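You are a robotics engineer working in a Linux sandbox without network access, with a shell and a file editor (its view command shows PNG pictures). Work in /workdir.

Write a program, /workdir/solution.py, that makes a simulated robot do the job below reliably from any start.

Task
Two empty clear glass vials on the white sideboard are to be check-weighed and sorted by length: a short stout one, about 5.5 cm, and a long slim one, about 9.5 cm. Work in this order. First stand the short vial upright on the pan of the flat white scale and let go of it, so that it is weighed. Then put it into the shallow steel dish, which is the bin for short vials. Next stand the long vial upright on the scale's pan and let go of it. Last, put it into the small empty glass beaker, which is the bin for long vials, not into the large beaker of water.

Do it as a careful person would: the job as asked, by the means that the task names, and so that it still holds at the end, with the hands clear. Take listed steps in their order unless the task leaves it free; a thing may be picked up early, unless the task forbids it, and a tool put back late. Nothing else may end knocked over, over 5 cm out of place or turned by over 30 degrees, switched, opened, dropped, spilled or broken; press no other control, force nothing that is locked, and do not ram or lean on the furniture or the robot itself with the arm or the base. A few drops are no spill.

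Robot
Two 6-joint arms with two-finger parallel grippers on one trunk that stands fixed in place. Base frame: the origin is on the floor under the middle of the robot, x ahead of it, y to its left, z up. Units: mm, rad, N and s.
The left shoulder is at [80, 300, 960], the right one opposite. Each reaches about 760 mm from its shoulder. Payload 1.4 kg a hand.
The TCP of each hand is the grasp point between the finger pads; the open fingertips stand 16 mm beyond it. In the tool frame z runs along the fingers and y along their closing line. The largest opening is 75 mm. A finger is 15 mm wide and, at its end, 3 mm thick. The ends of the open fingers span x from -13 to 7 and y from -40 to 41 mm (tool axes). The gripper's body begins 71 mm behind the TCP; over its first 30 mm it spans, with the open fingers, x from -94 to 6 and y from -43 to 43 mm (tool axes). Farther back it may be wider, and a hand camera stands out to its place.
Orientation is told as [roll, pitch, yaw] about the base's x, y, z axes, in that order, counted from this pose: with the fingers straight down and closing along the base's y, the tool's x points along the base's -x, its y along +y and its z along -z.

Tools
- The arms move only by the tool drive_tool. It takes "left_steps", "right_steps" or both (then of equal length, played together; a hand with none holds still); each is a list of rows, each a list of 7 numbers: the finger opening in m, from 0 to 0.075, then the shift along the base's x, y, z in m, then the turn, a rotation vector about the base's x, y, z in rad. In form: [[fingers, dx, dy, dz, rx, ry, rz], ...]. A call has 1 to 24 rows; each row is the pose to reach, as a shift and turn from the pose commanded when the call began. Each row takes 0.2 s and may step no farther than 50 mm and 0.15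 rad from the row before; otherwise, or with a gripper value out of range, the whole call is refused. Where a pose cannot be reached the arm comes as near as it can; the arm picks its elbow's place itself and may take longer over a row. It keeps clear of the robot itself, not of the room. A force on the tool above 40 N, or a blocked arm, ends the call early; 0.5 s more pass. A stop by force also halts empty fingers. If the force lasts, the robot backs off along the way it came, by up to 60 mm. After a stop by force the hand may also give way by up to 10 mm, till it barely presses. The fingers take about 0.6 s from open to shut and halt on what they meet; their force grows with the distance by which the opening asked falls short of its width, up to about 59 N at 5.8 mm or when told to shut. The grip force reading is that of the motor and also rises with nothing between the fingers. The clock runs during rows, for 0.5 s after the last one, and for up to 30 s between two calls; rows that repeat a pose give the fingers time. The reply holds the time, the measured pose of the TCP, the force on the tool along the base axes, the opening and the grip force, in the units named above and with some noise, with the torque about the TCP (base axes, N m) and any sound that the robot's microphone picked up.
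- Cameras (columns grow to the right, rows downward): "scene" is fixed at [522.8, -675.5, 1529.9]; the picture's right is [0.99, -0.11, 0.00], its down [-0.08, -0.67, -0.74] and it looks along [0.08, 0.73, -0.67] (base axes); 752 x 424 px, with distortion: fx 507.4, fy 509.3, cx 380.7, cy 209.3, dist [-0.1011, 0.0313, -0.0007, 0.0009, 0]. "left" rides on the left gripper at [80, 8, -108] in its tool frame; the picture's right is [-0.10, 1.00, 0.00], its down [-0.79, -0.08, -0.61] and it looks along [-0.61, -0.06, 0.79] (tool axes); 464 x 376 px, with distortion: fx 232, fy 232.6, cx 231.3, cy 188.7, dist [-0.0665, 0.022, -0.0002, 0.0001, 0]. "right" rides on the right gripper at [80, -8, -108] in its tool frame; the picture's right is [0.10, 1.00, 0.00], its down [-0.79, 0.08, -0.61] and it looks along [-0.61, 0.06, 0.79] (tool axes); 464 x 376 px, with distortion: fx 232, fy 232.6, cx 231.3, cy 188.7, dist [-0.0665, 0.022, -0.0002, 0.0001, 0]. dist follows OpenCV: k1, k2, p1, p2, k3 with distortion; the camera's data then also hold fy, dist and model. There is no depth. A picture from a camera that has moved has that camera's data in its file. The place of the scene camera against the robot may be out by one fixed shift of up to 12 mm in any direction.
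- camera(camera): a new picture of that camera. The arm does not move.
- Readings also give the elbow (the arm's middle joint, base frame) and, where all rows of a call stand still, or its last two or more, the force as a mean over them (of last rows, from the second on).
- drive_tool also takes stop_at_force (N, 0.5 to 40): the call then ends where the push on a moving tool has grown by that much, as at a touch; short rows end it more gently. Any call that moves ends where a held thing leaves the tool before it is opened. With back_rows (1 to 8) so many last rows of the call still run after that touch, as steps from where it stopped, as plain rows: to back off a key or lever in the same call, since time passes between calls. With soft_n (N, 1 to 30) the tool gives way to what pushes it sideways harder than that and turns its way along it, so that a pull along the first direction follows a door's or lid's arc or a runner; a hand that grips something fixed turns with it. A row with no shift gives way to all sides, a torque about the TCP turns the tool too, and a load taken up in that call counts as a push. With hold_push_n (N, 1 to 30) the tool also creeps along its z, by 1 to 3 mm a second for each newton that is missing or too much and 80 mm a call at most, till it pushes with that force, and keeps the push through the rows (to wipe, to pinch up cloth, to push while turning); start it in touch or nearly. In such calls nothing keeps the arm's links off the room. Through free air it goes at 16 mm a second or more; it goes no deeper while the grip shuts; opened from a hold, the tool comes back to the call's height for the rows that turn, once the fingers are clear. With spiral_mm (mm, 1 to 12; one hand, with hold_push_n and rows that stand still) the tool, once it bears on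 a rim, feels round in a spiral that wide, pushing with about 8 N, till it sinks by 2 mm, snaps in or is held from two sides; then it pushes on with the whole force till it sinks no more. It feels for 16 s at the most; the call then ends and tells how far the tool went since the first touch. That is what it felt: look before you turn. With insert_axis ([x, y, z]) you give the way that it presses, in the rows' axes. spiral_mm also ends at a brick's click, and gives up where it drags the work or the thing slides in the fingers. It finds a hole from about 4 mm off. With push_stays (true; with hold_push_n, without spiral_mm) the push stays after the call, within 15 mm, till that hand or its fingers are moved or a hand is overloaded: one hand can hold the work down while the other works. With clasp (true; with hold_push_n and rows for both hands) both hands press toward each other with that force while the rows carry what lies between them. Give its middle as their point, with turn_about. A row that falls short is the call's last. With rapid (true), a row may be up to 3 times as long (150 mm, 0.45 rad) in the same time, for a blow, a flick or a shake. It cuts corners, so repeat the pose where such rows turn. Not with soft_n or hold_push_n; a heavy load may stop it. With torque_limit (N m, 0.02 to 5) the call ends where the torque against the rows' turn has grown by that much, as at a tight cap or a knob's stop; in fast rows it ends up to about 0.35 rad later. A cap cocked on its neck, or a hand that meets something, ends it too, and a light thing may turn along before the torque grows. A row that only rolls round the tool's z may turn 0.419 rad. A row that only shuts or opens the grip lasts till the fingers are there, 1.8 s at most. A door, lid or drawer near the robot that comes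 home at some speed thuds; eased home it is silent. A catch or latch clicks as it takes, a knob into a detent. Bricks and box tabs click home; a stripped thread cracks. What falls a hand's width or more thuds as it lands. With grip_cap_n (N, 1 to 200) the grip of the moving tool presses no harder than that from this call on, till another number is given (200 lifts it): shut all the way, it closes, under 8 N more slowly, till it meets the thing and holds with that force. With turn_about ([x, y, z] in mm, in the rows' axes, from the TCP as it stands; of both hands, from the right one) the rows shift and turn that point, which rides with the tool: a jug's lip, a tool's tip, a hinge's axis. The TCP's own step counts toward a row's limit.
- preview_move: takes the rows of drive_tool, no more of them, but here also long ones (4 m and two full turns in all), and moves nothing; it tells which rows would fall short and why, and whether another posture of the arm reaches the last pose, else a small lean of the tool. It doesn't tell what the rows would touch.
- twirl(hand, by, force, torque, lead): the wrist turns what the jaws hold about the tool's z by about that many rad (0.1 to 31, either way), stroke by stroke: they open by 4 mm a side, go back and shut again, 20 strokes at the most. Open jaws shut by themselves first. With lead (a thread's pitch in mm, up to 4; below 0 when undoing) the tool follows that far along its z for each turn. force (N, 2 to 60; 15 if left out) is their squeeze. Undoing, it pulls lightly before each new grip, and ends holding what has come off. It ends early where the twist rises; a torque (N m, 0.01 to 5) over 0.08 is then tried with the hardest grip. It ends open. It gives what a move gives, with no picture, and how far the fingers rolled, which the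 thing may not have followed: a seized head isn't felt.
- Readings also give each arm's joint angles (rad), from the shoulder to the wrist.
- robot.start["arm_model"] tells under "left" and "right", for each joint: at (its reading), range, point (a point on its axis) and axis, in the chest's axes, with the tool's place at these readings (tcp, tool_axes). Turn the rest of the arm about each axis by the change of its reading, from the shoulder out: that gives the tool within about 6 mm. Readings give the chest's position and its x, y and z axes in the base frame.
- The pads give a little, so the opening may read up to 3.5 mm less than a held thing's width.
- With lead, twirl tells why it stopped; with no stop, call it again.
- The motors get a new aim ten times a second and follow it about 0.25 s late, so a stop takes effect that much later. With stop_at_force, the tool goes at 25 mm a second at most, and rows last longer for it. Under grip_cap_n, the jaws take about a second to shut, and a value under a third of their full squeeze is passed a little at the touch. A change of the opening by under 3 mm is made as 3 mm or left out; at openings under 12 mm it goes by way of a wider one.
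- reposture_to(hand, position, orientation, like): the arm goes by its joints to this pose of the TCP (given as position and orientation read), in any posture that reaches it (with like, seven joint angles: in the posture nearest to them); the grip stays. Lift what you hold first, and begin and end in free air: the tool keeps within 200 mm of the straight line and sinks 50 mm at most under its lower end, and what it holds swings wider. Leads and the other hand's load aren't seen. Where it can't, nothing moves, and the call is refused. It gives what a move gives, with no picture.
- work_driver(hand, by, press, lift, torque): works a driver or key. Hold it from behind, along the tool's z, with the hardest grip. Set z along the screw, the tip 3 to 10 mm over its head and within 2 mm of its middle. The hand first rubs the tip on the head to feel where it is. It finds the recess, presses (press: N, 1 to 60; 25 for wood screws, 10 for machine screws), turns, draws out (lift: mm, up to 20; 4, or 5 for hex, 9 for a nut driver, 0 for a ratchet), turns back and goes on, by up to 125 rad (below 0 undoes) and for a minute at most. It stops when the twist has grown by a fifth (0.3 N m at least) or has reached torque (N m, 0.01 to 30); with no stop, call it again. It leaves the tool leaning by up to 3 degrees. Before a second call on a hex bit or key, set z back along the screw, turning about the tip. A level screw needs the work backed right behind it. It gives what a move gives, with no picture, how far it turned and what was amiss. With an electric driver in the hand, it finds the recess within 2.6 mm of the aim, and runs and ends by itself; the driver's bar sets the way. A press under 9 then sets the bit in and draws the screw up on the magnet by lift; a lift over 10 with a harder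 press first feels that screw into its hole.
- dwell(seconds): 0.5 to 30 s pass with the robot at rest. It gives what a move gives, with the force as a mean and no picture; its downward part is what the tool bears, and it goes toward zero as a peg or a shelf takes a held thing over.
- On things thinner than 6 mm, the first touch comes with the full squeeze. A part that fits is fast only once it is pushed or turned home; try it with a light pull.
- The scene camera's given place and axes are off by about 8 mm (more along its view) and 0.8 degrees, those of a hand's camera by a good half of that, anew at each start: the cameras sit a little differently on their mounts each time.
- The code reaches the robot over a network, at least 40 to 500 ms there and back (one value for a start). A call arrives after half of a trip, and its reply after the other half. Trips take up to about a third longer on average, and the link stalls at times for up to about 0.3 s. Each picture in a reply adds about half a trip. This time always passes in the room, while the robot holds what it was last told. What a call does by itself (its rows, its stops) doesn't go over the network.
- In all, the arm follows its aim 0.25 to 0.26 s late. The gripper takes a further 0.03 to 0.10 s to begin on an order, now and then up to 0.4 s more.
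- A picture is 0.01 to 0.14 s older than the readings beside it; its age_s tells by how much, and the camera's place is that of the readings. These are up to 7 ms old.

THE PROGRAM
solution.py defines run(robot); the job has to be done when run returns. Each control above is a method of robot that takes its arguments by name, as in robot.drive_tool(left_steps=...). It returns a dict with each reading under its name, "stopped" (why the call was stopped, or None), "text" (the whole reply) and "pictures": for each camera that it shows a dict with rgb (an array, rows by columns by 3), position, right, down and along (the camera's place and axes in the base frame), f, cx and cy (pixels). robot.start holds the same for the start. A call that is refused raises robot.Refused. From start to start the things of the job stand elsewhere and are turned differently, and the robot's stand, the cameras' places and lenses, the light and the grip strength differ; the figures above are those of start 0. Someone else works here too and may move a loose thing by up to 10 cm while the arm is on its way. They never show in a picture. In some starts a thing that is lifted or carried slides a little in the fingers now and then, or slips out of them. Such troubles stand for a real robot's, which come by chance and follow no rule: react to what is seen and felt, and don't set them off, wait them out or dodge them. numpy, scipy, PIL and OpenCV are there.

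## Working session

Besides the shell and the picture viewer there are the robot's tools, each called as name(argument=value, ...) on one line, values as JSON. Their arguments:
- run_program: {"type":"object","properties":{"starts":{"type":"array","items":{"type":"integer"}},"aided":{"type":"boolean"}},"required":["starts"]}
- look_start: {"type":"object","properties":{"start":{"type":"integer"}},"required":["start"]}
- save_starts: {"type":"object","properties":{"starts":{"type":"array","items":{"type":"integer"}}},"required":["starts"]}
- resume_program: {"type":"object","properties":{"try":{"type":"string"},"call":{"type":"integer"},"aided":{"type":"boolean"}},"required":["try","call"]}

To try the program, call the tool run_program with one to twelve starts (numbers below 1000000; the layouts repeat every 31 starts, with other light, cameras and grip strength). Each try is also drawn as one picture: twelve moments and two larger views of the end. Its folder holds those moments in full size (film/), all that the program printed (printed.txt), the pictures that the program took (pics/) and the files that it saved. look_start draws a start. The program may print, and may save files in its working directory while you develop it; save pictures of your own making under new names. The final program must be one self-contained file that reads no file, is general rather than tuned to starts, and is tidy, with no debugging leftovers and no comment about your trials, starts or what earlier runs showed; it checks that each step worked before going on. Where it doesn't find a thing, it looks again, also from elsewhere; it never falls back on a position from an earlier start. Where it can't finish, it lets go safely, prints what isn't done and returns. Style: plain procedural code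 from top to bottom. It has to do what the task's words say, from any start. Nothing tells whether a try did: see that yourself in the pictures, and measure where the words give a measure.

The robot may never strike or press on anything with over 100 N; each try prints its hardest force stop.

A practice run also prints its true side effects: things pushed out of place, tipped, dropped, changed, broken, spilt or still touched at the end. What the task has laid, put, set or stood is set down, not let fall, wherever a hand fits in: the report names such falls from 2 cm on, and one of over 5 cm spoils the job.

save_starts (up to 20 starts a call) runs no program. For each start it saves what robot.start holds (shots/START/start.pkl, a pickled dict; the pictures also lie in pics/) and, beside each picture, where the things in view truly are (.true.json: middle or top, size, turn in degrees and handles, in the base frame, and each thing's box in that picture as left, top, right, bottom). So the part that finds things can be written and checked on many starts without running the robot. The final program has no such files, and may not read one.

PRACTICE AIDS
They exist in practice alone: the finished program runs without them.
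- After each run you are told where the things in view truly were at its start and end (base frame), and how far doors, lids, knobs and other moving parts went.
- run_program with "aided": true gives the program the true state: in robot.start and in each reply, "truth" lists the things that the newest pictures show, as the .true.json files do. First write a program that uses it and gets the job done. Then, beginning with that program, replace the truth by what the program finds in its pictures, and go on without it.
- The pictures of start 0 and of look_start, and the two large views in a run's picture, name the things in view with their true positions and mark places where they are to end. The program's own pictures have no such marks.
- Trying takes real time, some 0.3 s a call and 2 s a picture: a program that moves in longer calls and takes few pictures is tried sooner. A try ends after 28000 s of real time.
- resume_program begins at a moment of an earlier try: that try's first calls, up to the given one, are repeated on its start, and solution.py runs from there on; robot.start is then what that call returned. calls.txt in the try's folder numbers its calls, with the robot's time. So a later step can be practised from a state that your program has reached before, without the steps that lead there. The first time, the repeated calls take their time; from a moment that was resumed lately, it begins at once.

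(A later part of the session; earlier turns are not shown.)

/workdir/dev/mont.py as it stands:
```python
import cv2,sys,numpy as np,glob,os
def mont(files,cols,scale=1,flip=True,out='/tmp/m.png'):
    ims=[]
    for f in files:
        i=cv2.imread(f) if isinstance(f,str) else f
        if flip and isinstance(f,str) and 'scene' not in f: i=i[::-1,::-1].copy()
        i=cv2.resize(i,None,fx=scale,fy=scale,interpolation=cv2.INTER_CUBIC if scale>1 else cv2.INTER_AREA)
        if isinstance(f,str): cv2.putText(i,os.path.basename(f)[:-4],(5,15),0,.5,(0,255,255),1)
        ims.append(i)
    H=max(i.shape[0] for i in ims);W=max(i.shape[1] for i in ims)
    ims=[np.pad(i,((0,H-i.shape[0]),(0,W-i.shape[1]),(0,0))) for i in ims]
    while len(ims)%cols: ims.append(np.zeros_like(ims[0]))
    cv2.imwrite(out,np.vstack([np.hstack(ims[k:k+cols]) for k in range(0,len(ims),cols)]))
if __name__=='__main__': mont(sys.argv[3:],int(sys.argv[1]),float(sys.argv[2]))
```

run_program(starts=[78,79,80,81,82,83,84,85,86,87])

```text
start 78: the program ran to its end; ended at 249 s after 125 calls; force stops 0; side effects: none; picture: runs/029_start78/film.png
truly, at the start (base frame, mm): short glass vial middle [504.0, 131.0, 827.0], turned -86.0 degrees; kitchen scale pan top [648.0, -70.0, 818.0], turned -90.0 degrees; return dish top [620.0, 108.0, 804.0], turned -34.0 degrees; slim glass vial middle [524.0, -221.0, 847.0], turned -154.0 degrees; small beaker middle [802.0, -261.0, 836.0], turned -61.0 degrees; kitchen scale tare button middle [544.0, -125.0, 819.0], slid to -0.0 (shut 0.0, open 2.0); cleaner lid middle [646.0, 400.0, 918.0], turned to -0.0 degrees (shut 0.0, open 105.0); ultrasonic cleaner middle [650.0, 400.0, 857.0], turned -90.0 degrees; citrus stock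 bottle middle [680.0, -390.0, 862.0], turned -90.0 degrees; stock bottle cap middle [680.0, -390.0, 918.0], turned -90.0 degrees; steel dish middle [620.0, 108.0, 811.0], turned -34.0 degrees; kitchen scale middle [630.0, -70.0, 809.0], turned -90.0 degrees; amber stock bottle middle [680.0, -490.0, 862.0], turned -90.0 degrees; stock bottle cap middle [680.0, -490.0, 918.0], turned -90.0 degrees; large beaker middle [600.0, 590.0, 862.0], turned -90.0 degrees; ultrasonic cleaner cord middle [830.0, 267.0, 824.0]
truly, at the end (base frame, mm): short glass vial middle [609.0, 95.0, 831.0], turned -119.0 degrees; kitchen scale pan top [648.0, -70.0, 818.0], turned -90.0 degrees; return dish top [620.0, 108.0, 804.0], turned -34.0 degrees; slim glass vial middle [808.0, -263.0, 850.0], turned -177.0 degrees; small beaker middle [802.0, -261.0, 836.0], turned -61.0 degrees; cleaner lid middle [646.0, 400.0, 918.0], turned to -0.0 degrees (shut 0.0, open 105.0); stock bottle cap middle [680.0, -390.0, 918.0], turned -90.0 degrees; ultrasonic cleaner middle [650.0, 400.0, 857.0], turned -90.0 degrees; stock bottle cap middle [680.0, -490.0, 918.0], turned -90.0 degrees; citrus stock bottle middle [680.0, -390.0, 862.0], turned -90.0 degrees; kitchen scale tare button middle [544.0, -125.0, 819.0], slid to -0.0 (shut 0.0, open 2.0); large beaker middle [600.0, 590.0, 862.0], turned -90.0 degrees; amber stock bottle middle [680.0, -490.0, 862.0], turned -90.0 degrees; steel dish middle [620.0, 108.0, 811.0], turned -34.0 degrees; kitchen scale middle [630.0, -70.0, 809.0], turned -90.0 degrees
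truly, parts that move: kitchen scale tare button slides from 0 (shut) to 2 (open) mm: -0 at the start, -0 to -0 on the way, -0 at the end; cleaner lid turns from 0 (shut) to 105 (open) degrees: -0 at the start, -0 to -0 on the way, -0 at the end; top sideboard drawer slides from 0 (shut) to 308 (open) mm: 0 at the start, 0 to 0 on the way, 0 at the end; cleaner start button slides from 0 (shut) to 2 (open) mm: -0 at the start, -0 to -0 on the way, -0 at the end
Done: both vials are weighed and sorted.

start 79: the program ran to its end; ended at 273 s after 121 calls; force stops 0; side effects: none; picture: runs/029_start79/film.png
truly, at the start (base frame, mm): short glass vial middle [538.0, -17.0, 827.0], turned -173.0 degrees; kitchen scale pan top [698.0, -70.0, 818.0], turned -90.0 degrees; return dish top [568.0, 212.0, 804.0], turned 91.0 degrees; slim glass vial middle [610.0, -253.0, 847.0], turned -48.0 degrees; small beaker middle [764.0, -258.0, 836.0], turned -57.0 degrees; steel dish middle [568.0, 212.0, 811.0], turned 91.0 degrees; kitchen scale tare button middle [594.0, -125.0, 819.0], slid to -0.0 (shut 0.0, open 2.0); cleaner lid middle [696.0, 400.0, 918.0], turned to -0.0 degrees (shut 0.0, open 105.0); ultrasonic cleaner middle [700.0, 400.0, 857.0], turned -90.0 degrees; stock bottle cap middle [730.0, -390.0, 918.0], turned -90.0 degrees; citrus stock bottle middle [730.0, -390.0, 862.0], turned -90.0 degrees; kitchen scale middle [680.0, -70.0, 809.0], turned -90.0 degrees; amber stock bottle middle [730.0, -490.0, 862.0], turned -90.0 degrees; large beaker middle [650.0, 590.0, 862.0], turned -90.0 degrees
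truly, at the end (base frame, mm): short glass vial middle [553.0, 197.0, 831.0], turned -135.0 degrees; kitchen scale pan top [698.0, -70.0, 818.0], turned -90.0 degrees; return dish top [568.0, 212.0, 804.0], turned 91.0 degrees; slim glass vial middle [774.0, -258.0, 850.0], turned -50.0 degrees; small beaker middle [764.0, -258.0, 836.0], turned -57.0 degrees; steel dish middle [568.0, 212.0, 811.0], turned 91.0 degrees; cleaner lid middle [696.0, 400.0, 918.0], turned to -0.0 degrees (shut 0.0, open 105.0); stock bottle cap middle [730.0, -390.0, 918.0], turned -90.0 degrees; ultrasonic cleaner middle [700.0, 400.0, 857.0], turned -90.0 degrees; kitchen scale tare button middle [594.0, -125.0, 819.0], slid to -0.0 (shut 0.0, open 2.0); stock bottle cap middle [730.0, -490.0, 918.0], turned -90.0 degrees; citrus stock bottle middle [730.0, -390.0, 862.0], turned -90.0 degrees; large beaker middle [650.0, 590.0, 862.0], turned -90.0 degrees; amber stock bottle middle [730.0, -490.0, 862.0], turned -90.0 degrees
truly, parts that move: kitchen scale tare button slides from 0 (shut) to 2 (open) mm: -0 at the start, -0 to -0 on the way, -0 at the end; cleaner lid turns from 0 (shut) to 105 (open) degrees: -0 at the start, -0 to -0 on the way, -0 at the end; cleaner start button slides from 0 (shut) to 2 (open) mm: -0 at the start, -0 to -0 on the way, -0 at the end; top sideboard drawer slides from 0 (shut) to 308 (open) mm: 0 at the start, 0 to 0 on the way, 0 at the end
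Done: both vials are weighed and sorted.

start 80: the program ran to its end; ended at 236 s after 124 calls; force stops 0; side effects: none; picture: runs/029_start80/film.png
truly, at the start (base frame, mm): short glass vial middle [607.0, 2.0, 827.0], turned -32.0 degrees; kitchen scale pan top [698.0, -120.0, 818.0], turned -90.0 degrees; return dish top [689.0, 146.0, 804.0], turned -73.0 degrees; slim glass vial middle [667.0, -294.0, 847.0], turned 12.0 degrees; small beaker middle [804.0, -334.0, 836.0], turned 101.0 degrees; cleaner start button middle [627.0, 350.0, 839.0], slid to -0.0 (shut 0.0, open 2.0); cleaner lid middle [696.0, 350.0, 918.0], turned to -0.0 degrees (shut 0.0, open 105.0); ultrasonic cleaner middle [700.0, 350.0, 857.0], turned -90.0 degrees; steel dish middle [689.0, 146.0, 811.0], turned -73.0 degrees; kitchen scale middle [680.0, -120.0, 809.0], turned -90.0 degrees; large beaker middle [650.0, 540.0, 862.0], turned -90.0 degrees; citrus stock bottle middle [730.0, -440.0, 862.0], turned -90.0 degrees; stock bottle cap middle [730.0, -440.0, 918.0], turned -90.0 degrees; amber stock bottle middle [730.0, -540.0, 862.0], turned -90.0 degrees; stock bottle cap middle [730.0, -540.0, 918.0], turned -90.0 degrees; top sideboard drawer middle [662.0, -50.0, 630.0], slid to 0.0 (shut 0.0, open 308.0)
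truly, at the end (base frame, mm): short glass vial middle [696.0, 147.0, 831.0], turned -50.0 degrees; kitchen scale pan top [698.0, -120.0, 818.0], turned -90.0 degrees; return dish top [689.0, 146.0, 804.0], turned -73.0 degrees; slim glass vial middle [798.0, -336.0, 850.0], turned -2.0 degrees; small beaker middle [804.0, -334.0, 836.0], turned 101.0 degrees; cleaner start button middle [627.0, 350.0, 839.0], slid to -0.0 (shut 0.0, open 2.0); cleaner lid middle [696.0, 350.0, 918.0], turned to -0.0 degrees (shut 0.0, open 105.0); kitchen scale tare button middle [594.0, -175.0, 819.0], slid to -0.0 (shut 0.0, open 2.0); ultrasonic cleaner middle [700.0, 350.0, 857.0], turned -90.0 degrees; large beaker middle [650.0, 540.0, 862.0], turned -90.0 degrees; stock bottle cap middle [730.0, -440.0, 918.0], turned -90.0 degrees; citrus stock bottle middle [730.0, -440.0, 862.0], turned -90.0 degrees; stock bottle cap middle [730.0, -540.0, 918.0], turned -90.0 degrees; amber stock bottle middle [730.0, -540.0, 862.0], turned -90.0 degrees; steel dish middle [689.0, 146.0, 811.0], turned -73.0 degrees; kitchen scale middle [680.0, -120.0, 809.0], turned -90.0 degrees
truly, parts that move: cleaner start button slides from 0 (shut) to 2 (open) mm: -0 at the start, -0 to -0 on the way, -0 at the end; cleaner lid turns from 0 (shut) to 105 (open) degrees: -0 at the start, -0 to -0 on the way, -0 at the end; top sideboard drawer slides from 0 (shut) to 308 (open) mm: 0 at the start, 0 to 0 on the way, 0 at the end; kitchen scale tare button slides from 0 (shut) to 2 (open) mm: -0 at the start, -0 to -0 on the way, -0 at the end; middle sideboard drawer slides from 0 (shut) to 308 (open) mm: 0 at the start, 0 to 0 on the way, 0 at the end
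Done: both vials are weighed and sorted.

start 81: the program ran to its end; ended at 261 s after 140 calls; force stops 0; side effects: none; picture: runs/029_start81/film.png
truly, at the start (base frame, mm): short glass vial middle [512.0, 72.0, 827.0], turned -78.0 degrees; kitchen scale pan top [648.0, -70.0, 818.0], turned -90.0 degrees; return dish top [635.0, 186.0, 804.0], turned -22.0 degrees; slim glass vial middle [536.0, -214.0, 847.0], turned 120.0 degrees; small beaker middle [825.0, -262.0, 836.0], turned 109.0 degrees; kitchen scale tare button middle [544.0, -125.0, 819.0], slid to -0.0 (shut 0.0, open 2.0); cleaner lid middle [646.0, 400.0, 918.0], turned to -0.0 degrees (shut 0.0, open 105.0); ultrasonic cleaner middle [650.0, 400.0, 857.0], turned -90.0 degrees; steel dish middle [635.0, 186.0, 811.0], turned -22.0 degrees; citrus stock bottle middle [680.0, -390.0, 862.0], turned -90.0 degrees; stock bottle cap middle [680.0, -390.0, 918.0], turned -90.0 degrees; kitchen scale middle [630.0, -70.0, 809.0], turned -90.0 degrees; amber stock bottle middle [680.0, -490.0, 862.0], turned -90.0 degrees; stock bottle cap middle [680.0, -490.0, 918.0], turned -90.0 degrees; large beaker middle [600.0, 590.0, 862.0], turned -90.0 degrees; ultrasonic cleaner cord middle [830.0, 267.0, 824.0]
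truly, at the end (base frame, mm): short glass vial middle [637.0, 187.0, 831.0], turned -21.0 degrees; kitchen scale pan top [648.0, -70.0, 818.0], turned -90.0 degrees; return dish top [635.0, 186.0, 804.0], turned -22.0 degrees; slim glass vial middle [818.0, -265.0, 850.0], turned 96.0 degrees; small beaker middle [825.0, -262.0, 836.0], turned 109.0 degrees; cleaner lid middle [646.0, 400.0, 918.0], turned to -0.0 degrees (shut 0.0, open 105.0); stock bottle cap middle [680.0, -390.0, 918.0], turned -90.0 degrees; ultrasonic cleaner middle [650.0, 400.0, 857.0], turned -90.0 degrees; stock bottle cap middle [680.0, -490.0, 918.0], turned -90.0 degrees; citrus stock bottle middle [680.0, -390.0, 862.0], turned -90.0 degrees; kitchen scale tare button middle [544.0, -125.0, 819.0], slid to -0.0 (shut 0.0, open 2.0); large beaker middle [600.0, 590.0, 862.0], turned -90.0 degrees; amber stock bottle middle [680.0, -490.0, 862.0], turned -90.0 degrees; steel dish middle [635.0, 186.0, 811.0], turned -22.0 degrees; kitchen scale middle [630.0, -70.0, 809.0], turned -90.0 degrees
truly, parts that move: kitchen scale tare button slides from 0 (shut) to 2 (open) mm: -0 at the start, -0 to -0 on the way, -0 at the end; cleaner lid turns from 0 (shut) to 105 (open) degrees: -0 at the start, -0 to -0 on the way, -0 at the end; top sideboard drawer slides from 0 (shut) to 308 (open) mm: 0 at the start, 0 to 0 on the way, 0 at the end; cleaner start button slides from 0 (shut) to 2 (open) mm: -0 at the start, -0 to -0 on the way, -0 at the end
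Done: both vials are weighed and sorted.

start 82: the program ran to its end; ended at 252 s after 138 calls; force stops 0; side effects: none; picture: runs/029_start82/film.png
truly, at the start (base frame, mm): short glass vial middle [558.0, 67.0, 827.0], turned -5.0 degrees; kitchen scale pan top [648.0, -70.0, 818.0], turned -90.0 degrees; return dish top [519.0, 211.0, 804.0], turned 178.0 degrees; slim glass vial middle [534.0, -319.0, 847.0], turned 155.0 degrees; small beaker middle [625.0, -282.0, 836.0], turned -132.0 degrees; steel dish middle [519.0, 211.0, 811.0], turned 178.0 degrees; kitchen scale tare button middle [544.0, -125.0, 819.0], slid to -0.0 (shut 0.0, open 2.0); cleaner lid middle [646.0, 400.0, 918.0], turned to -0.0 degrees (shut 0.0, open 105.0); ultrasonic cleaner middle [650.0, 400.0, 857.0], turned -90.0 degrees; citrus stock bottle middle [680.0, -390.0, 862.0], turned -90.0 degrees; stock bottle cap middle [680.0, -390.0, 918.0], turned -90.0 degrees; kitchen scale middle [630.0, -70.0, 809.0], turned -90.0 degrees; amber stock bottle middle [680.0, -490.0, 862.0], turned -90.0 degrees; stock bottle cap middle [680.0, -490.0, 918.0], turned -90.0 degrees; large beaker middle [600.0, 590.0, 862.0], turned -90.0 degrees; ultrasonic cleaner cord middle [830.0, 267.0, 824.0]
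truly, at the end (base frame, mm): short glass vial middle [503.0, 213.0, 831.0], turned 19.0 degrees; kitchen scale pan top [648.0, -70.0, 818.0], turned -90.0 degrees; return dish top [519.0, 211.0, 804.0], turned 178.0 degrees; slim glass vial middle [621.0, -287.0, 850.0], turned 179.0 degrees; small beaker middle [625.0, -283.0, 836.0], turned -133.0 degrees; cleaner lid middle [646.0, 400.0, 918.0], turned to -0.0 degrees (shut 0.0, open 105.0); steel dish middle [519.0, 211.0, 811.0], turned 178.0 degrees; stock bottle cap middle [680.0, -390.0, 918.0], turned -90.0 degrees; ultrasonic cleaner middle [650.0, 400.0, 857.0], turned -90.0 degrees; stock bottle cap middle [680.0, -490.0, 918.0], turned -90.0 degrees; citrus stock bottle middle [680.0, -390.0, 862.0], turned -90.0 degrees; kitchen scale tare button middle [544.0, -125.0, 819.0], slid to -0.0 (shut 0.0, open 2.0); large beaker middle [600.0, 590.0, 862.0], turned -90.0 degrees; amber stock bottle middle [680.0, -490.0, 862.0], turned -90.0 degrees; kitchen scale middle [630.0, -70.0, 809.0], turned -90.0 degrees
truly, parts that move: kitchen scale tare button slides from 0 (shut) to 2 (open) mm: -0 at the start, -0 to -0 on the way, -0 at the end; cleaner lid turns from 0 (shut) to 105 (open) degrees: -0 at the start, -0 to -0 on the way, -0 at the end; cleaner start button slides from 0 (shut) to 2 (open) mm: -0 at the start, -0 to -0 on the way, -0 at the end; top sideboard drawer slides from 0 (shut) to 308 (open) mm: 0 at the start, 0 to 0 on the way, 0 at the end; middle sideboard drawer slides from 0 (shut) to 308 (open) mm: 0 at the start, 0 to 0 on the way, 0 at the end
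Done: both vials are weighed and sorted.

start 83: the program ran to its end; ended at 262 s after 147 calls; force stops 0; side effects: none; picture: runs/029_start83/film.png
truly, at the start (base frame, mm): short glass vial middle [632.0, 135.0, 827.0], turned 104.0 degrees; kitchen scale pan top [648.0, -20.0, 818.0], turned -90.0 degrees; return dish top [631.0, 220.0, 804.0], turned -177.0 degrees; slim glass vial middle [590.0, -234.0, 847.0], turned -125.0 degrees; small beaker middle [708.0, -175.0, 836.0], turned 50.0 degrees; steel dish middle [631.0, 220.0, 811.0], turned -177.0 degrees; kitchen scale tare button middle [544.0, -75.0, 819.0], slid to -0.0 (shut 0.0, open 2.0); citrus stock bottle middle [680.0, -340.0, 862.0], turned -90.0 degrees; stock bottle cap middle [680.0, -340.0, 918.0], turned -90.0 degrees; cleaner lid middle [646.0, 450.0, 918.0], turned to -0.0 degrees (shut 0.0, open 105.0); ultrasonic cleaner middle [650.0, 450.0, 857.0], turned -90.0 degrees; kitchen scale middle [630.0, -20.0, 809.0], turned -90.0 degrees; large beaker middle [600.0, 640.0, 862.0], turned -90.0 degrees; top sideboard drawer middle [612.0, 50.0, 630.0], slid to 0.0 (shut 0.0, open 308.0); ultrasonic cleaner cord middle [830.0, 317.0, 824.0]
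truly, at the end (base frame, mm): short glass vial middle [632.0, 224.0, 831.0], turned -177.0 degrees; kitchen scale pan top [648.0, -20.0, 818.0], turned -90.0 degrees; return dish top [631.0, 220.0, 804.0], turned -177.0 degrees; slim glass vial middle [706.0, -181.0, 850.0], turned -111.0 degrees; small beaker middle [709.0, -177.0, 836.0], turned 50.0 degrees; cleaner lid middle [646.0, 450.0, 918.0], turned to -0.0 degrees (shut 0.0, open 105.0); stock bottle cap middle [680.0, -340.0, 918.0], turned -90.0 degrees; stock bottle cap middle [680.0, -440.0, 918.0], turned -90.0 degrees; ultrasonic cleaner middle [650.0, 450.0, 857.0], turned -90.0 degrees; citrus stock bottle middle [680.0, -340.0, 862.0], turned -90.0 degrees; amber stock bottle middle [680.0, -440.0, 862.0], turned -90.0 degrees; steel dish middle [631.0, 220.0, 811.0], turned -177.0 degrees; kitchen scale tare button middle [544.0, -75.0, 819.0], slid to -0.0 (shut 0.0, open 2.0); large beaker middle [600.0, 640.0, 862.0], turned -90.0 degrees
truly, parts that move: kitchen scale tare button slides from 0 (shut) to 2 (open) mm: -0 at the start, -0 to -0 on the way, -0 at the end; cleaner lid turns from 0 (shut) to 105 (open) degrees: -0 at the start, -0 to -0 on the way, -0 at the end; top sideboard drawer slides from 0 (shut) to 308 (open) mm: 0 at the start, 0 to 0 on the way, 0 at the end; cleaner start button slides from 0 (shut) to 2 (open) mm: -0 at the start, -0 to -0 on the way, -0 at the end
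Done: both vials are weighed and sorted.

start 84: the program ran to its end; ended at 301 s after 158 calls; force stops 0; side effects: vialml on the floor; picture: runs/029_start84/film.png
truly, at the start (base frame, mm): short glass vial middle [539.0, 95.0, 827.0], turned 179.0 degrees; kitchen scale pan top [648.0, -70.0, 818.0], turned -90.0 degrees; return dish top [638.0, 91.0, 804.0], turned 172.0 degrees; slim glass vial middle [476.0, -80.0, 847.0], turned 16.0 degrees; small beaker middle [583.0, -233.0, 836.0], turned -118.0 degrees; kitchen scale tare button middle [544.0, -125.0, 819.0], slid to -0.0 (shut 0.0, open 2.0); cleaner lid middle [646.0, 400.0, 918.0], turned to -0.0 degrees (shut 0.0, open 105.0); ultrasonic cleaner middle [650.0, 400.0, 857.0], turned -90.0 degrees; citrus stock bottle middle [680.0, -390.0, 862.0], turned -90.0 degrees; stock bottle cap middle [680.0, -390.0, 918.0], turned -90.0 degrees; steel dish middle [638.0, 91.0, 811.0], turned 172.0 degrees; kitchen scale middle [630.0, -70.0, 809.0], turned -90.0 degrees; amber stock bottle middle [680.0, -490.0, 862.0], turned -90.0 degrees; stock bottle cap middle [680.0, -490.0, 918.0], turned -90.0 degrees; large beaker middle [600.0, 590.0, 862.0], turned -90.0 degrees; ultrasonic cleaner cord middle [830.0, 267.0, 824.0]
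truly, at the end (base frame, mm): short glass vial middle [636.0, 91.0, 831.0], turned 170.0 degrees; kitchen scale pan top [648.0, -70.0, 818.0], turned -90.0 degrees; return dish top [638.0, 91.0, 804.0], turned 172.0 degrees; small beaker middle [583.0, -233.0, 836.0], turned -118.0 degrees; cleaner start button middle [577.0, 400.0, 839.0], slid to -0.0 (shut 0.0, open 2.0); cleaner lid middle [646.0, 400.0, 918.0], turned to -0.0 degrees (shut 0.0, open 105.0); stock bottle cap middle [680.0, -390.0, 918.0], turned -90.0 degrees; ultrasonic cleaner middle [650.0, 400.0, 857.0], turned -90.0 degrees; stock bottle cap middle [680.0, -490.0, 918.0], turned -90.0 degrees; citrus stock bottle middle [680.0, -390.0, 862.0], turned -90.0 degrees; kitchen scale tare button middle [544.0, -125.0, 819.0], slid to -0.0 (shut 0.0, open 2.0); amber stock bottle middle [680.0, -490.0, 862.0], turned -90.0 degrees; steel dish middle [638.0, 91.0, 811.0], turned 172.0 degrees; kitchen scale middle [630.0, -70.0, 809.0], turned -90.0 degrees
truly, parts that move: kitchen scale tare button slides from 0 (shut) to 2 (open) mm: -0 at the start, -0 to -0 on the way, -0 at the end; cleaner lid turns from 0 (shut) to 105 (open) degrees: -0 at the start, -0 to -0 on the way, -0 at the end; top sideboard drawer slides from 0 (shut) to 308 (open) mm: 0 at the start, 0 to 0 on the way, 0 at the end; cleaner start button slides from 0 (shut) to 2 (open) mm: -0 at the start, -0 to -0 on the way, -0 at the end
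Not done: long vial to the scale
Not done: long vial to the beaker

start 85: the program ran to its end; ended at 276 s after 127 calls; force stops 0; side effects: none; picture: runs/029_start85/film.png
truly, at the start (base frame, mm): short glass vial middle [477.0, 74.0, 827.0], turned -107.0 degrees; kitchen scale pan top [648.0, -20.0, 818.0], turned -90.0 degrees; return dish top [557.0, 232.0, 804.0], turned 27.0 degrees; slim glass vial middle [622.0, -133.0, 847.0], turned -106.0 degrees; small beaker middle [785.0, -200.0, 836.0], turned -153.0 degrees; steel dish middle [557.0, 232.0, 811.0], turned 27.0 degrees; kitchen scale tare button middle [544.0, -75.0, 819.0], slid to -0.0 (shut 0.0, open 2.0); citrus stock bottle middle [680.0, -340.0, 862.0], turned -90.0 degrees; stock bottle cap middle [680.0, -340.0, 918.0], turned -90.0 degrees; cleaner lid middle [646.0, 450.0, 918.0], turned to -0.0 degrees (shut 0.0, open 105.0); ultrasonic cleaner middle [650.0, 450.0, 857.0], turned -90.0 degrees; amber stock bottle middle [680.0, -440.0, 862.0], turned -90.0 degrees; stock bottle cap middle [680.0, -440.0, 918.0], turned -90.0 degrees; kitchen scale middle [630.0, -20.0, 809.0], turned -90.0 degrees; large beaker middle [600.0, 640.0, 862.0], turned -90.0 degrees; top sideboard drawer middle [612.0, 50.0, 630.0], slid to 0.0 (shut 0.0, open 308.0)
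truly, at the end (base frame, mm): short glass vial middle [564.0, 231.0, 831.0], turned -108.0 degrees; kitchen scale pan top [648.0, -20.0, 818.0], turned -90.0 degrees; return dish top [557.0, 232.0, 804.0], turned 27.0 degrees; slim glass vial middle [774.0, -203.0, 850.0], turned -175.0 degrees; small beaker middle [783.0, -201.0, 836.0], turned -152.0 degrees; cleaner lid middle [646.0, 450.0, 918.0], turned to -0.0 degrees (shut 0.0, open 105.0); steel dish middle [557.0, 232.0, 811.0], turned 27.0 degrees; stock bottle cap middle [680.0, -340.0, 918.0], turned -90.0 degrees; stock bottle cap middle [680.0, -440.0, 918.0], turned -90.0 degrees; ultrasonic cleaner middle [650.0, 450.0, 857.0], turned -90.0 degrees; citrus stock bottle middle [680.0, -340.0, 862.0], turned -90.0 degrees; amber stock bottle middle [680.0, -440.0, 862.0], turned -90.0 degrees; kitchen scale tare button middle [544.0, -75.0, 819.0], slid to -0.0 (shut 0.0, open 2.0); large beaker middle [600.0, 640.0, 862.0], turned -90.0 degrees
truly, parts that move: kitchen scale tare button slides from 0 (shut) to 2 (open) mm: -0 at the start, -0 to -0 on the way, -0 at the end; cleaner lid turns from 0 (shut) to 105 (open) degrees: -0 at the start, -0 to -0 on the way, -0 at the end; top sideboard drawer slides from 0 (shut) to 308 (open) mm: 0 at the start, 0 to 0 on the way, 0 at the end; cleaner start button slides from 0 (shut) to 2 (open) mm: -0 at the start, -0 to -0 on the way, -0 at the end
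Done: both vials are weighed and sorted.

start 86: the program ran to its end; ended at 288 s after 121 calls; force stops 0; side effects: none; picture: runs/029_start86/film.png
truly, at the start (base frame, mm): short glass vial middle [572.0, 33.0, 827.0], turned -68.0 degrees; kitchen scale pan top [648.0, -120.0, 818.0], turned -90.0 degrees; return dish top [531.0, 158.0, 804.0], turned 13.0 degrees; slim glass vial middle [574.0, -330.0, 847.0], turned -94.0 degrees; small beaker middle [721.0, -259.0, 836.0], turned 127.0 degrees; cleaner start button middle [577.0, 350.0, 839.0], slid to -0.0 (shut 0.0, open 2.0); kitchen scale tare button middle [544.0, -175.0, 819.0], slid to -0.0 (shut 0.0, open 2.0); steel dish middle [531.0, 158.0, 811.0], turned 13.0 degrees; cleaner lid middle [646.0, 350.0, 918.0], turned to -0.0 degrees (shut 0.0, open 105.0); ultrasonic cleaner middle [650.0, 350.0, 857.0], turned -90.0 degrees; kitchen scale middle [630.0, -120.0, 809.0], turned -90.0 degrees; large beaker middle [600.0, 540.0, 862.0], turned -90.0 degrees; citrus stock bottle middle [680.0, -440.0, 862.0], turned -90.0 degrees; stock bottle cap middle [680.0, -440.0, 918.0], turned -90.0 degrees; amber stock bottle middle [680.0, -540.0, 862.0], turned -90.0 degrees; stock bottle cap middle [680.0, -540.0, 918.0], turned -90.0 degrees
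truly, at the end (base frame, mm): short glass vial middle [513.0, 155.0, 831.0], turned -35.0 degrees; kitchen scale pan top [648.0, -120.0, 818.0], turned -90.0 degrees; return dish top [531.0, 158.0, 804.0], turned 13.0 degrees; slim glass vial middle [721.0, -260.0, 850.0], turned -87.0 degrees; small beaker middle [721.0, -259.0, 836.0], turned 127.0 degrees; cleaner lid middle [646.0, 350.0, 918.0], turned to -0.0 degrees (shut 0.0, open 105.0); kitchen scale tare button middle [544.0, -175.0, 819.0], slid to -0.0 (shut 0.0, open 2.0); ultrasonic cleaner middle [650.0, 350.0, 857.0], turned -90.0 degrees; stock bottle cap middle [680.0, -440.0, 918.0], turned -90.0 degrees; steel dish middle [531.0, 158.0, 811.0], turned 13.0 degrees; citrus stock bottle middle [680.0, -440.0, 862.0], turned -90.0 degrees; stock bottle cap middle [680.0, -540.0, 918.0], turned -90.0 degrees; amber stock bottle middle [680.0, -540.0, 862.0], turned -90.0 degrees; kitchen scale middle [630.0, -120.0, 809.0], turned -90.0 degrees
truly, parts that move: cleaner start button slides from 0 (shut) to 2 (open) mm: -0 at the start, -0 to -0 on the way, -0 at the end; kitchen scale tare button slides from 0 (shut) to 2 (open) mm: -0 at the start, -0 to -0 on the way, -0 at the end; cleaner lid turns from 0 (shut) to 105 (open) degrees: -0 at the start, -0 to -0 on the way, -0 at the end; top sideboard drawer slides from 0 (shut) to 308 (open) mm: 0 at the start, 0 to 0 on the way, 0 at the end; middle sideboard drawer slides from 0 (shut) to 308 (open) mm: 0 at the start, 0 to 0 on the way, 0 at the end
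Done: both vials are weighed and sorted.

start 87: the program ran to its end; ended at 267 s after 144 calls; force stops 0; side effects: none; picture: runs/029_start87/film.png
truly, at the start (base frame, mm): short glass vial middle [482.0, 126.0, 827.0], turned 53.0 degrees; kitchen scale pan top [648.0, -70.0, 818.0], turned -90.0 degrees; return dish top [624.0, 119.0, 804.0], turned 62.0 degrees; slim glass vial middle [503.0, -209.0, 847.0], turned -139.0 degrees; small beaker middle [636.0, -295.0, 836.0], turned -131.0 degrees; kitchen scale tare button middle [544.0, -125.0, 819.0], slid to -0.0 (shut 0.0, open 2.0); cleaner lid middle [646.0, 400.0, 918.0], turned to -0.0 degrees (shut 0.0, open 105.0); ultrasonic cleaner middle [650.0, 400.0, 857.0], turned -90.0 degrees; citrus stock bottle middle [680.0, -390.0, 862.0], turned -90.0 degrees; stock bottle cap middle [680.0, -390.0, 918.0], turned -90.0 degrees; steel dish middle [624.0, 119.0, 811.0], turned 62.0 degrees; kitchen scale middle [630.0, -70.0, 809.0], turned -90.0 degrees; amber stock bottle middle [680.0, -490.0, 862.0], turned -90.0 degrees; stock bottle cap middle [680.0, -490.0, 918.0], turned -90.0 degrees; large beaker middle [600.0, 590.0, 862.0], turned -90.0 degrees; ultrasonic cleaner cord middle [830.0, 267.0, 824.0]
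truly, at the end (base frame, mm): short glass vial middle [627.0, 123.0, 831.0], turned 73.0 degrees; kitchen scale pan top [648.0, -70.0, 818.0], turned -90.0 degrees; return dish top [624.0, 119.0, 804.0], turned 62.0 degrees; slim glass vial middle [639.0, -295.0, 850.0], turned -179.0 degrees; small beaker middle [636.0, -295.0, 836.0], turned -131.0 degrees; cleaner lid middle [646.0, 400.0, 918.0], turned to -0.0 degrees (shut 0.0, open 105.0); stock bottle cap middle [680.0, -390.0, 918.0], turned -90.0 degrees; ultrasonic cleaner middle [650.0, 400.0, 857.0], turned -90.0 degrees; stock bottle cap middle [680.0, -490.0, 918.0], turned -90.0 degrees; citrus stock bottle middle [680.0, -390.0, 862.0], turned -90.0 degrees; kitchen scale tare button middle [544.0, -125.0, 819.0], slid to -0.0 (shut 0.0, open 2.0); large beaker middle [600.0, 590.0, 862.0], turned -90.0 degrees; amber stock bottle middle [680.0, -490.0, 862.0], turned -90.0 degrees; steel dish middle [624.0, 119.0, 811.0], turned 62.0 degrees; kitchen scale middle [630.0, -70.0, 809.0], turned -90.0 degrees
truly, parts that move: kitchen scale tare button slides from 0 (shut) to 2 (open) mm: -0 at the start, -0 to -0 on the way, -0 at the end; cleaner lid turns from 0 (shut) to 105 (open) degrees: -0 at the start, -0 to -0 on the way, -0 at the end; cleaner start button slides from 0 (shut) to 2 (open) mm: -0 at the start, -0 to -0 on the way, -0 at the end; top sideboard drawer slides from 0 (shut) to 308 (open) mm: 0 at the start, 0 to 0 on the way, 0 at the end
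Done: both vials are weighed and sorted.
```

```bash
cd /workdir; mkdir -p dev/old10; cp src/*.py dev/old10/; cp solution.py dev/old10/solution_029.txt; ls runs/029_start84; cut -c1-230 runs/029_start84/calls.txt | sed -n 70,112p; cat dev/pics.py
```

```text
calls.txt
film
film.png
pics
printed.txt
solution.py
70 132.3 s camera
71 134.1 s drive_tool
72 135.3 s drive_tool
73 136.5 s drive_tool
74 137.7 s drive_tool
75 138.9 s drive_tool
76 139.9 s drive_tool
77 143.1 s drive_tool
78 146.3 s drive_tool
79 146.4 s camera
80 151.5 s drive_tool
81 154.8 s drive_tool
82 155.0 s camera
83 156.9 s drive_tool
84 157.0 s camera
85 160.4 s drive_tool
86 160.5 s camera
87 162.8 s drive_tool
88 162.9 s camera
89 166.6 s drive_tool
90 167.8 s drive_tool
91 171.0 s drive_tool
92 174.9 s drive_tool
93 174.9 s camera
94 177.3 s drive_tool
95 177.4 s camera
96 180.4 s drive_tool
97 180.5 s camera
98 184.6 s drive_tool
99 184.7 s camera
100 187.0 s drive_tool
101 187.2 s camera
102 190.8 s drive_tool
103 190.9 s camera
104 193.1 s drive_tool
105 194.3 s drive_tool
106 198.3 s drive_tool
107 202.1 s drive_tool
108 202.1 s camera
109 204.7 s drive_tool
110 204.8 s camera
111 207.8 s drive_tool
112 207.9 s camera
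# usage: pics.py COLS SCALE rundir a b : montage of the program's own pictures of calls a..b
import sys,glob,cv2,os
sys.path.insert(0,'/workdir/dev')
from mont import mont
ims=[]
sel=[int(x) for x in sys.argv[4].split(',')] if len(sys.argv)==5 else range(int(sys.argv[4]),int(sys.argv[5])+1)
for f in sorted(glob.glob('/workdir/runs/'+sys.argv[3]+'/pics/*.png')):
    k,c=os.path.basename(f)[:-4].split('_')[:2]
    if int(k) in sel:
        i=cv2.imread(f); i=(i[::-1,::-1] if c!='scene' else i).copy(); cv2.putText(i,k+c[0],(5,20),0,.7,(0,255,255),2); ims.append(i)
mont(ims,int(sys.argv[1]),float(sys.argv[2]))
```

```bash
cd /workdir; ls runs/029_start84/pics | grep png | tr '\n' ' '; python3 dev/pics.py 3 1.2 029_start84 79 95
```

```text
000_left.png 000_right.png 000_scene.png 007_left.png 010_left.png 012_left.png 016_right.png 018_right.png 020_right.png 025_left.png 027_left.png 030_left.png 032_left.png 036_left.png 038_left.png 044_right.png 045_left.png 048_right.png 049_left.png 060_right.png 066_left.png 070_left.png 073_left.png 075_left.png 078_left.png 080_left.png 082_left.png 086_right.png 087_left.png 098_left.png 102_right.png 104_right.png 107_right.png 109_right.png 115_right.png 117_right.png 120_right.png 122_right.png 124_right.png 127_right.png 133_right.png 135_right.png 137_right.png 139_right.png 142_right.png 145_left.png 147_left.png 150_left.png 153_right.png 155_right.png 157_right.png 161_right.png 163_right.png 166_right.png 168_right.png 172_right.png 174_right.png 176_right.png 178_right.png 182_right.png 184_right.png 186_right.png 189_right.png 
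```

View /tmp/m.png

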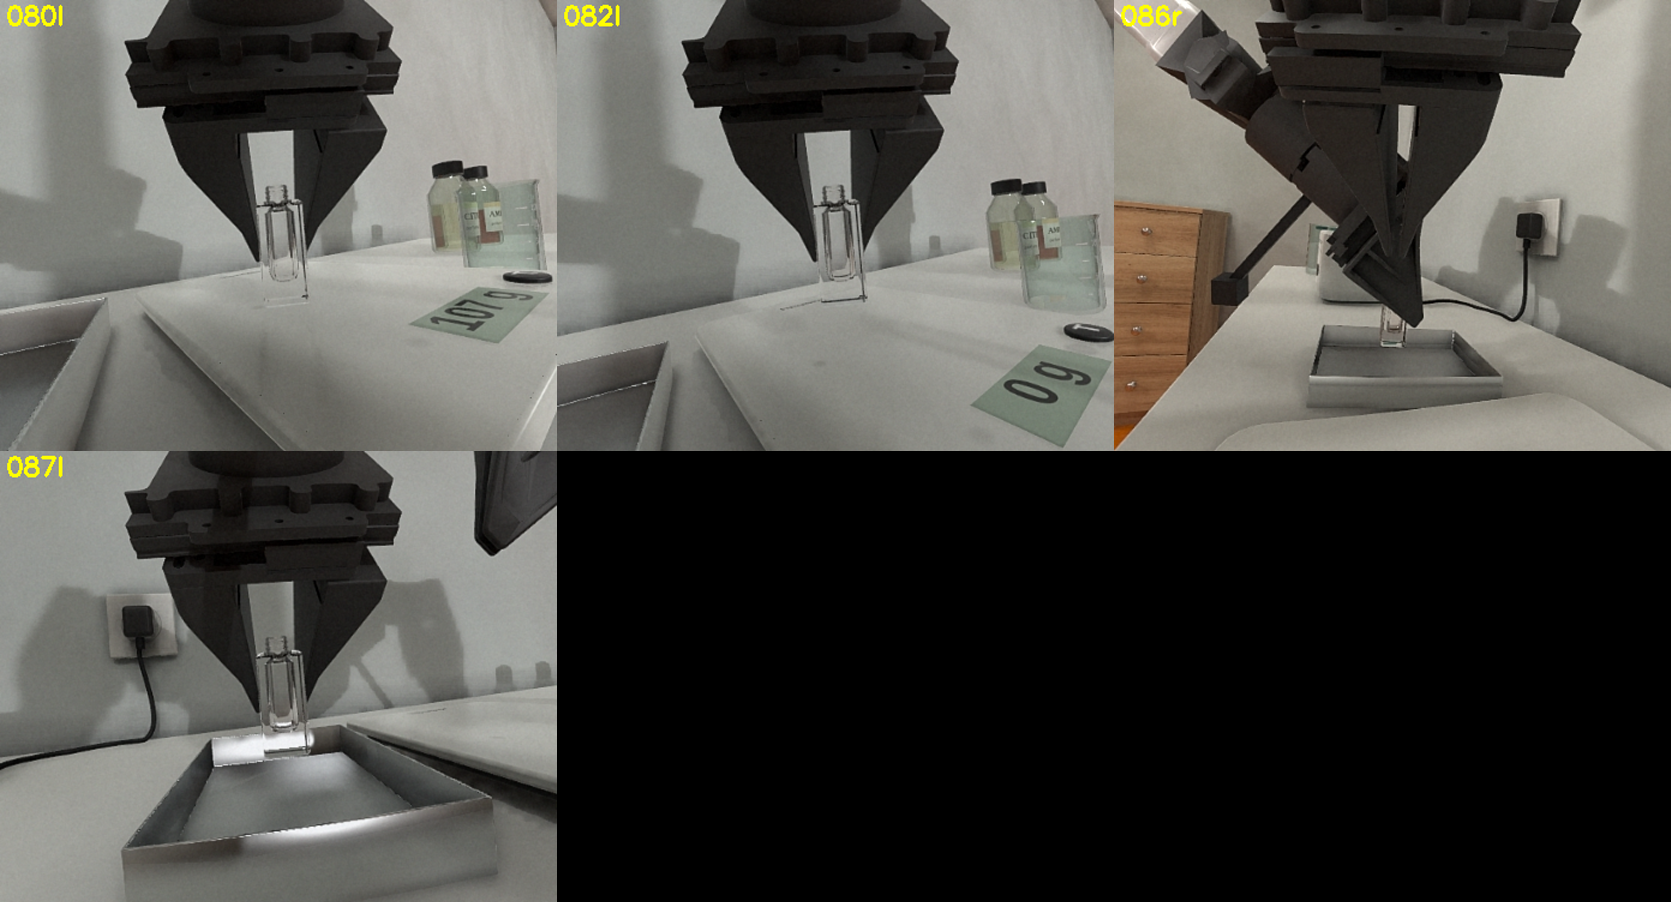

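```bash
cd /workdir; python3 dev/pics.py 3 1.1 029_start84 98 122
```

```text
(no output)
```

View /tmp/m.png

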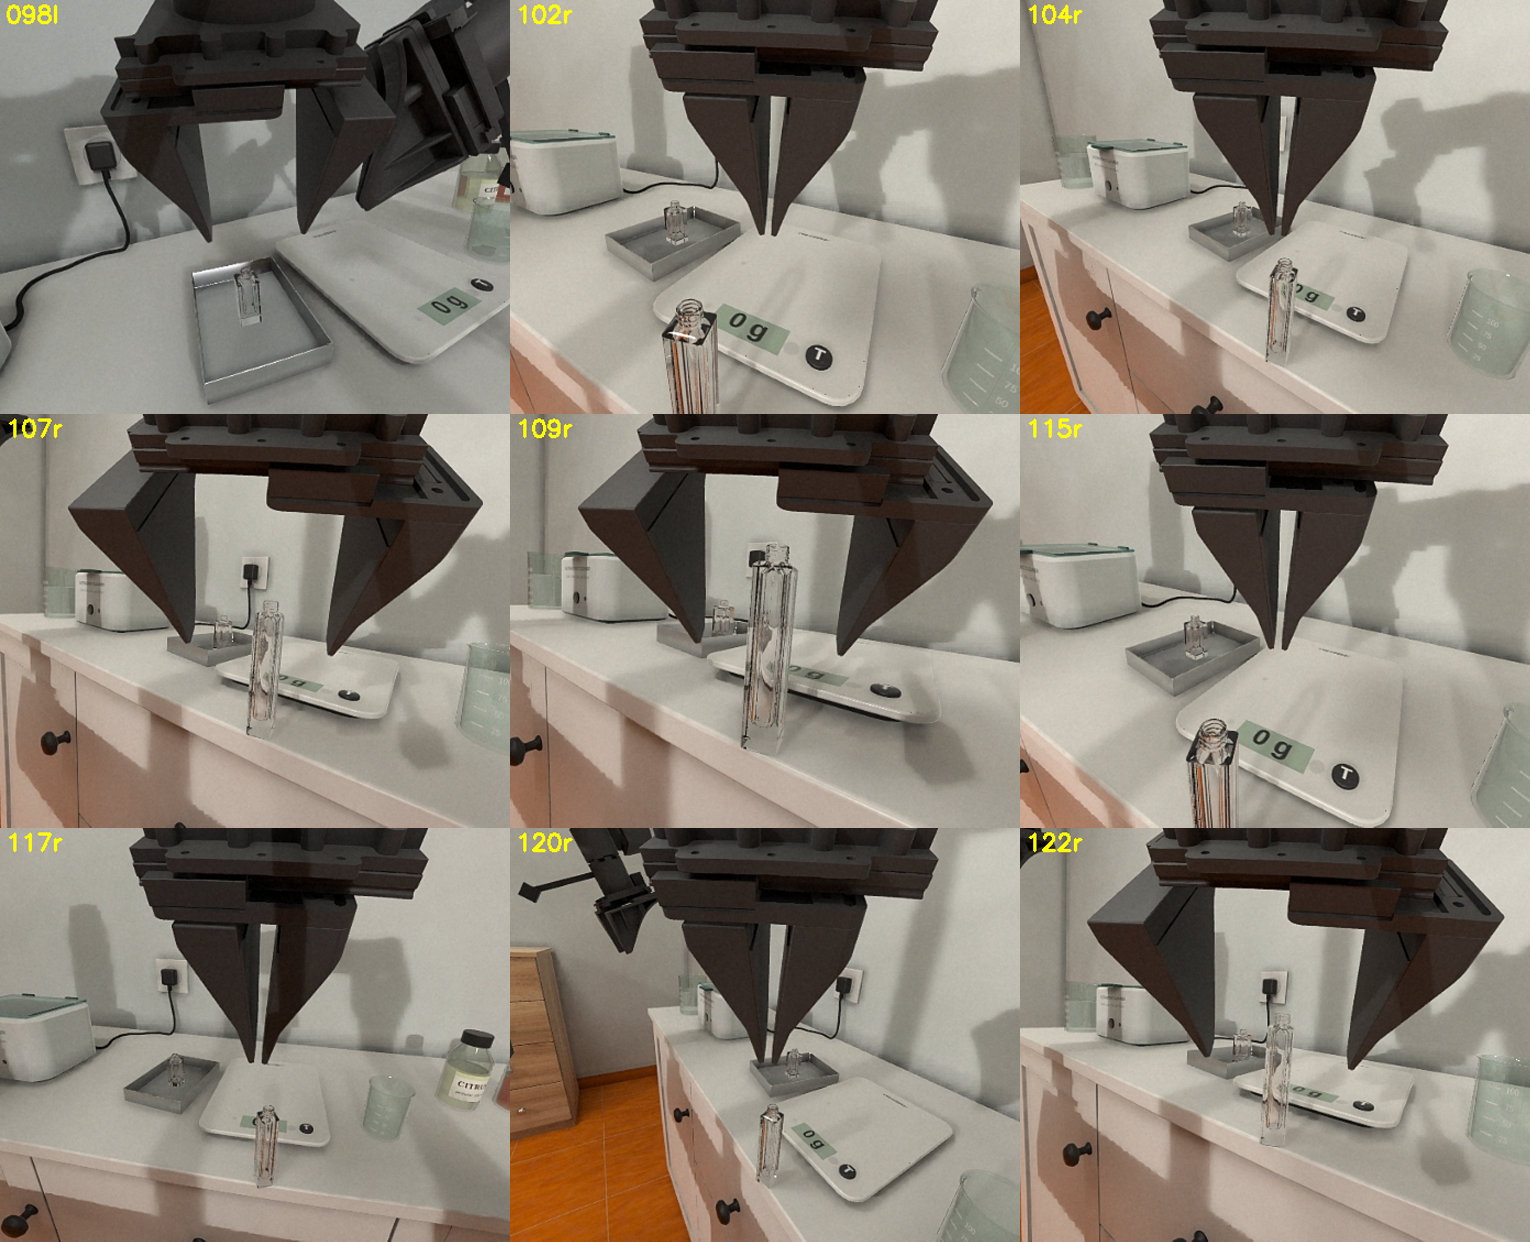

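```bash
cd /workdir; python3 dev/pics.py 3 1.1 029_start84 122 139; cut -c1-230 runs/029_start84/calls.txt | sed -n 86,112p | tr '\n' ';'; ls runs/029_start84/film; cat runs/029_start84/pics/109_right.json | head -c 900
```

```text
86 160.5 s camera;87 162.8 s drive_tool;88 162.9 s camera;89 166.6 s drive_tool;90 167.8 s drive_tool;91 171.0 s drive_tool;92 174.9 s drive_tool;93 174.9 s camera;94 177.3 s drive_tool;95 177.4 s camera;96 180.4 s drive_tool;97 180.5 s camera;98 184.6 s drive_tool;99 184.7 s camera;100 187.0 s drive_tool;101 187.2 s camera;102 190.8 s drive_tool;103 190.9 s camera;104 193.1 s drive_tool;105 194.3 s drive_tool;106 198.3 s drive_tool;107 202.1 s drive_tool;108 202.1 s camera;109 204.7 s drive_tool;110 204.8 s camera;111 207.8 s drive_tool;112 207.9 s camera;00_0s.png
01_19s.png
02_54s.png
03_75s.png
04_90s.png
05_110s.png
06_135s.png
07_160s.png
08_191s.png
09_227s.png
10_266s.png
11_301s.png
{"position": [375.6, -149.7, 875.3], "right": [-0.5737, 0.8162, -0.068], "down": [0.0244, 0.1, 0.9947], "along": [0.8187, 0.5691, -0.0773], "f": 232.0, "cx": 231.3, "cy": 188.7, "fy": 232.6, "dist": [-0.0665, 0.022, -0.0002, 0.0001, 0], "model": "radial", "age_s": 0.118}
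```

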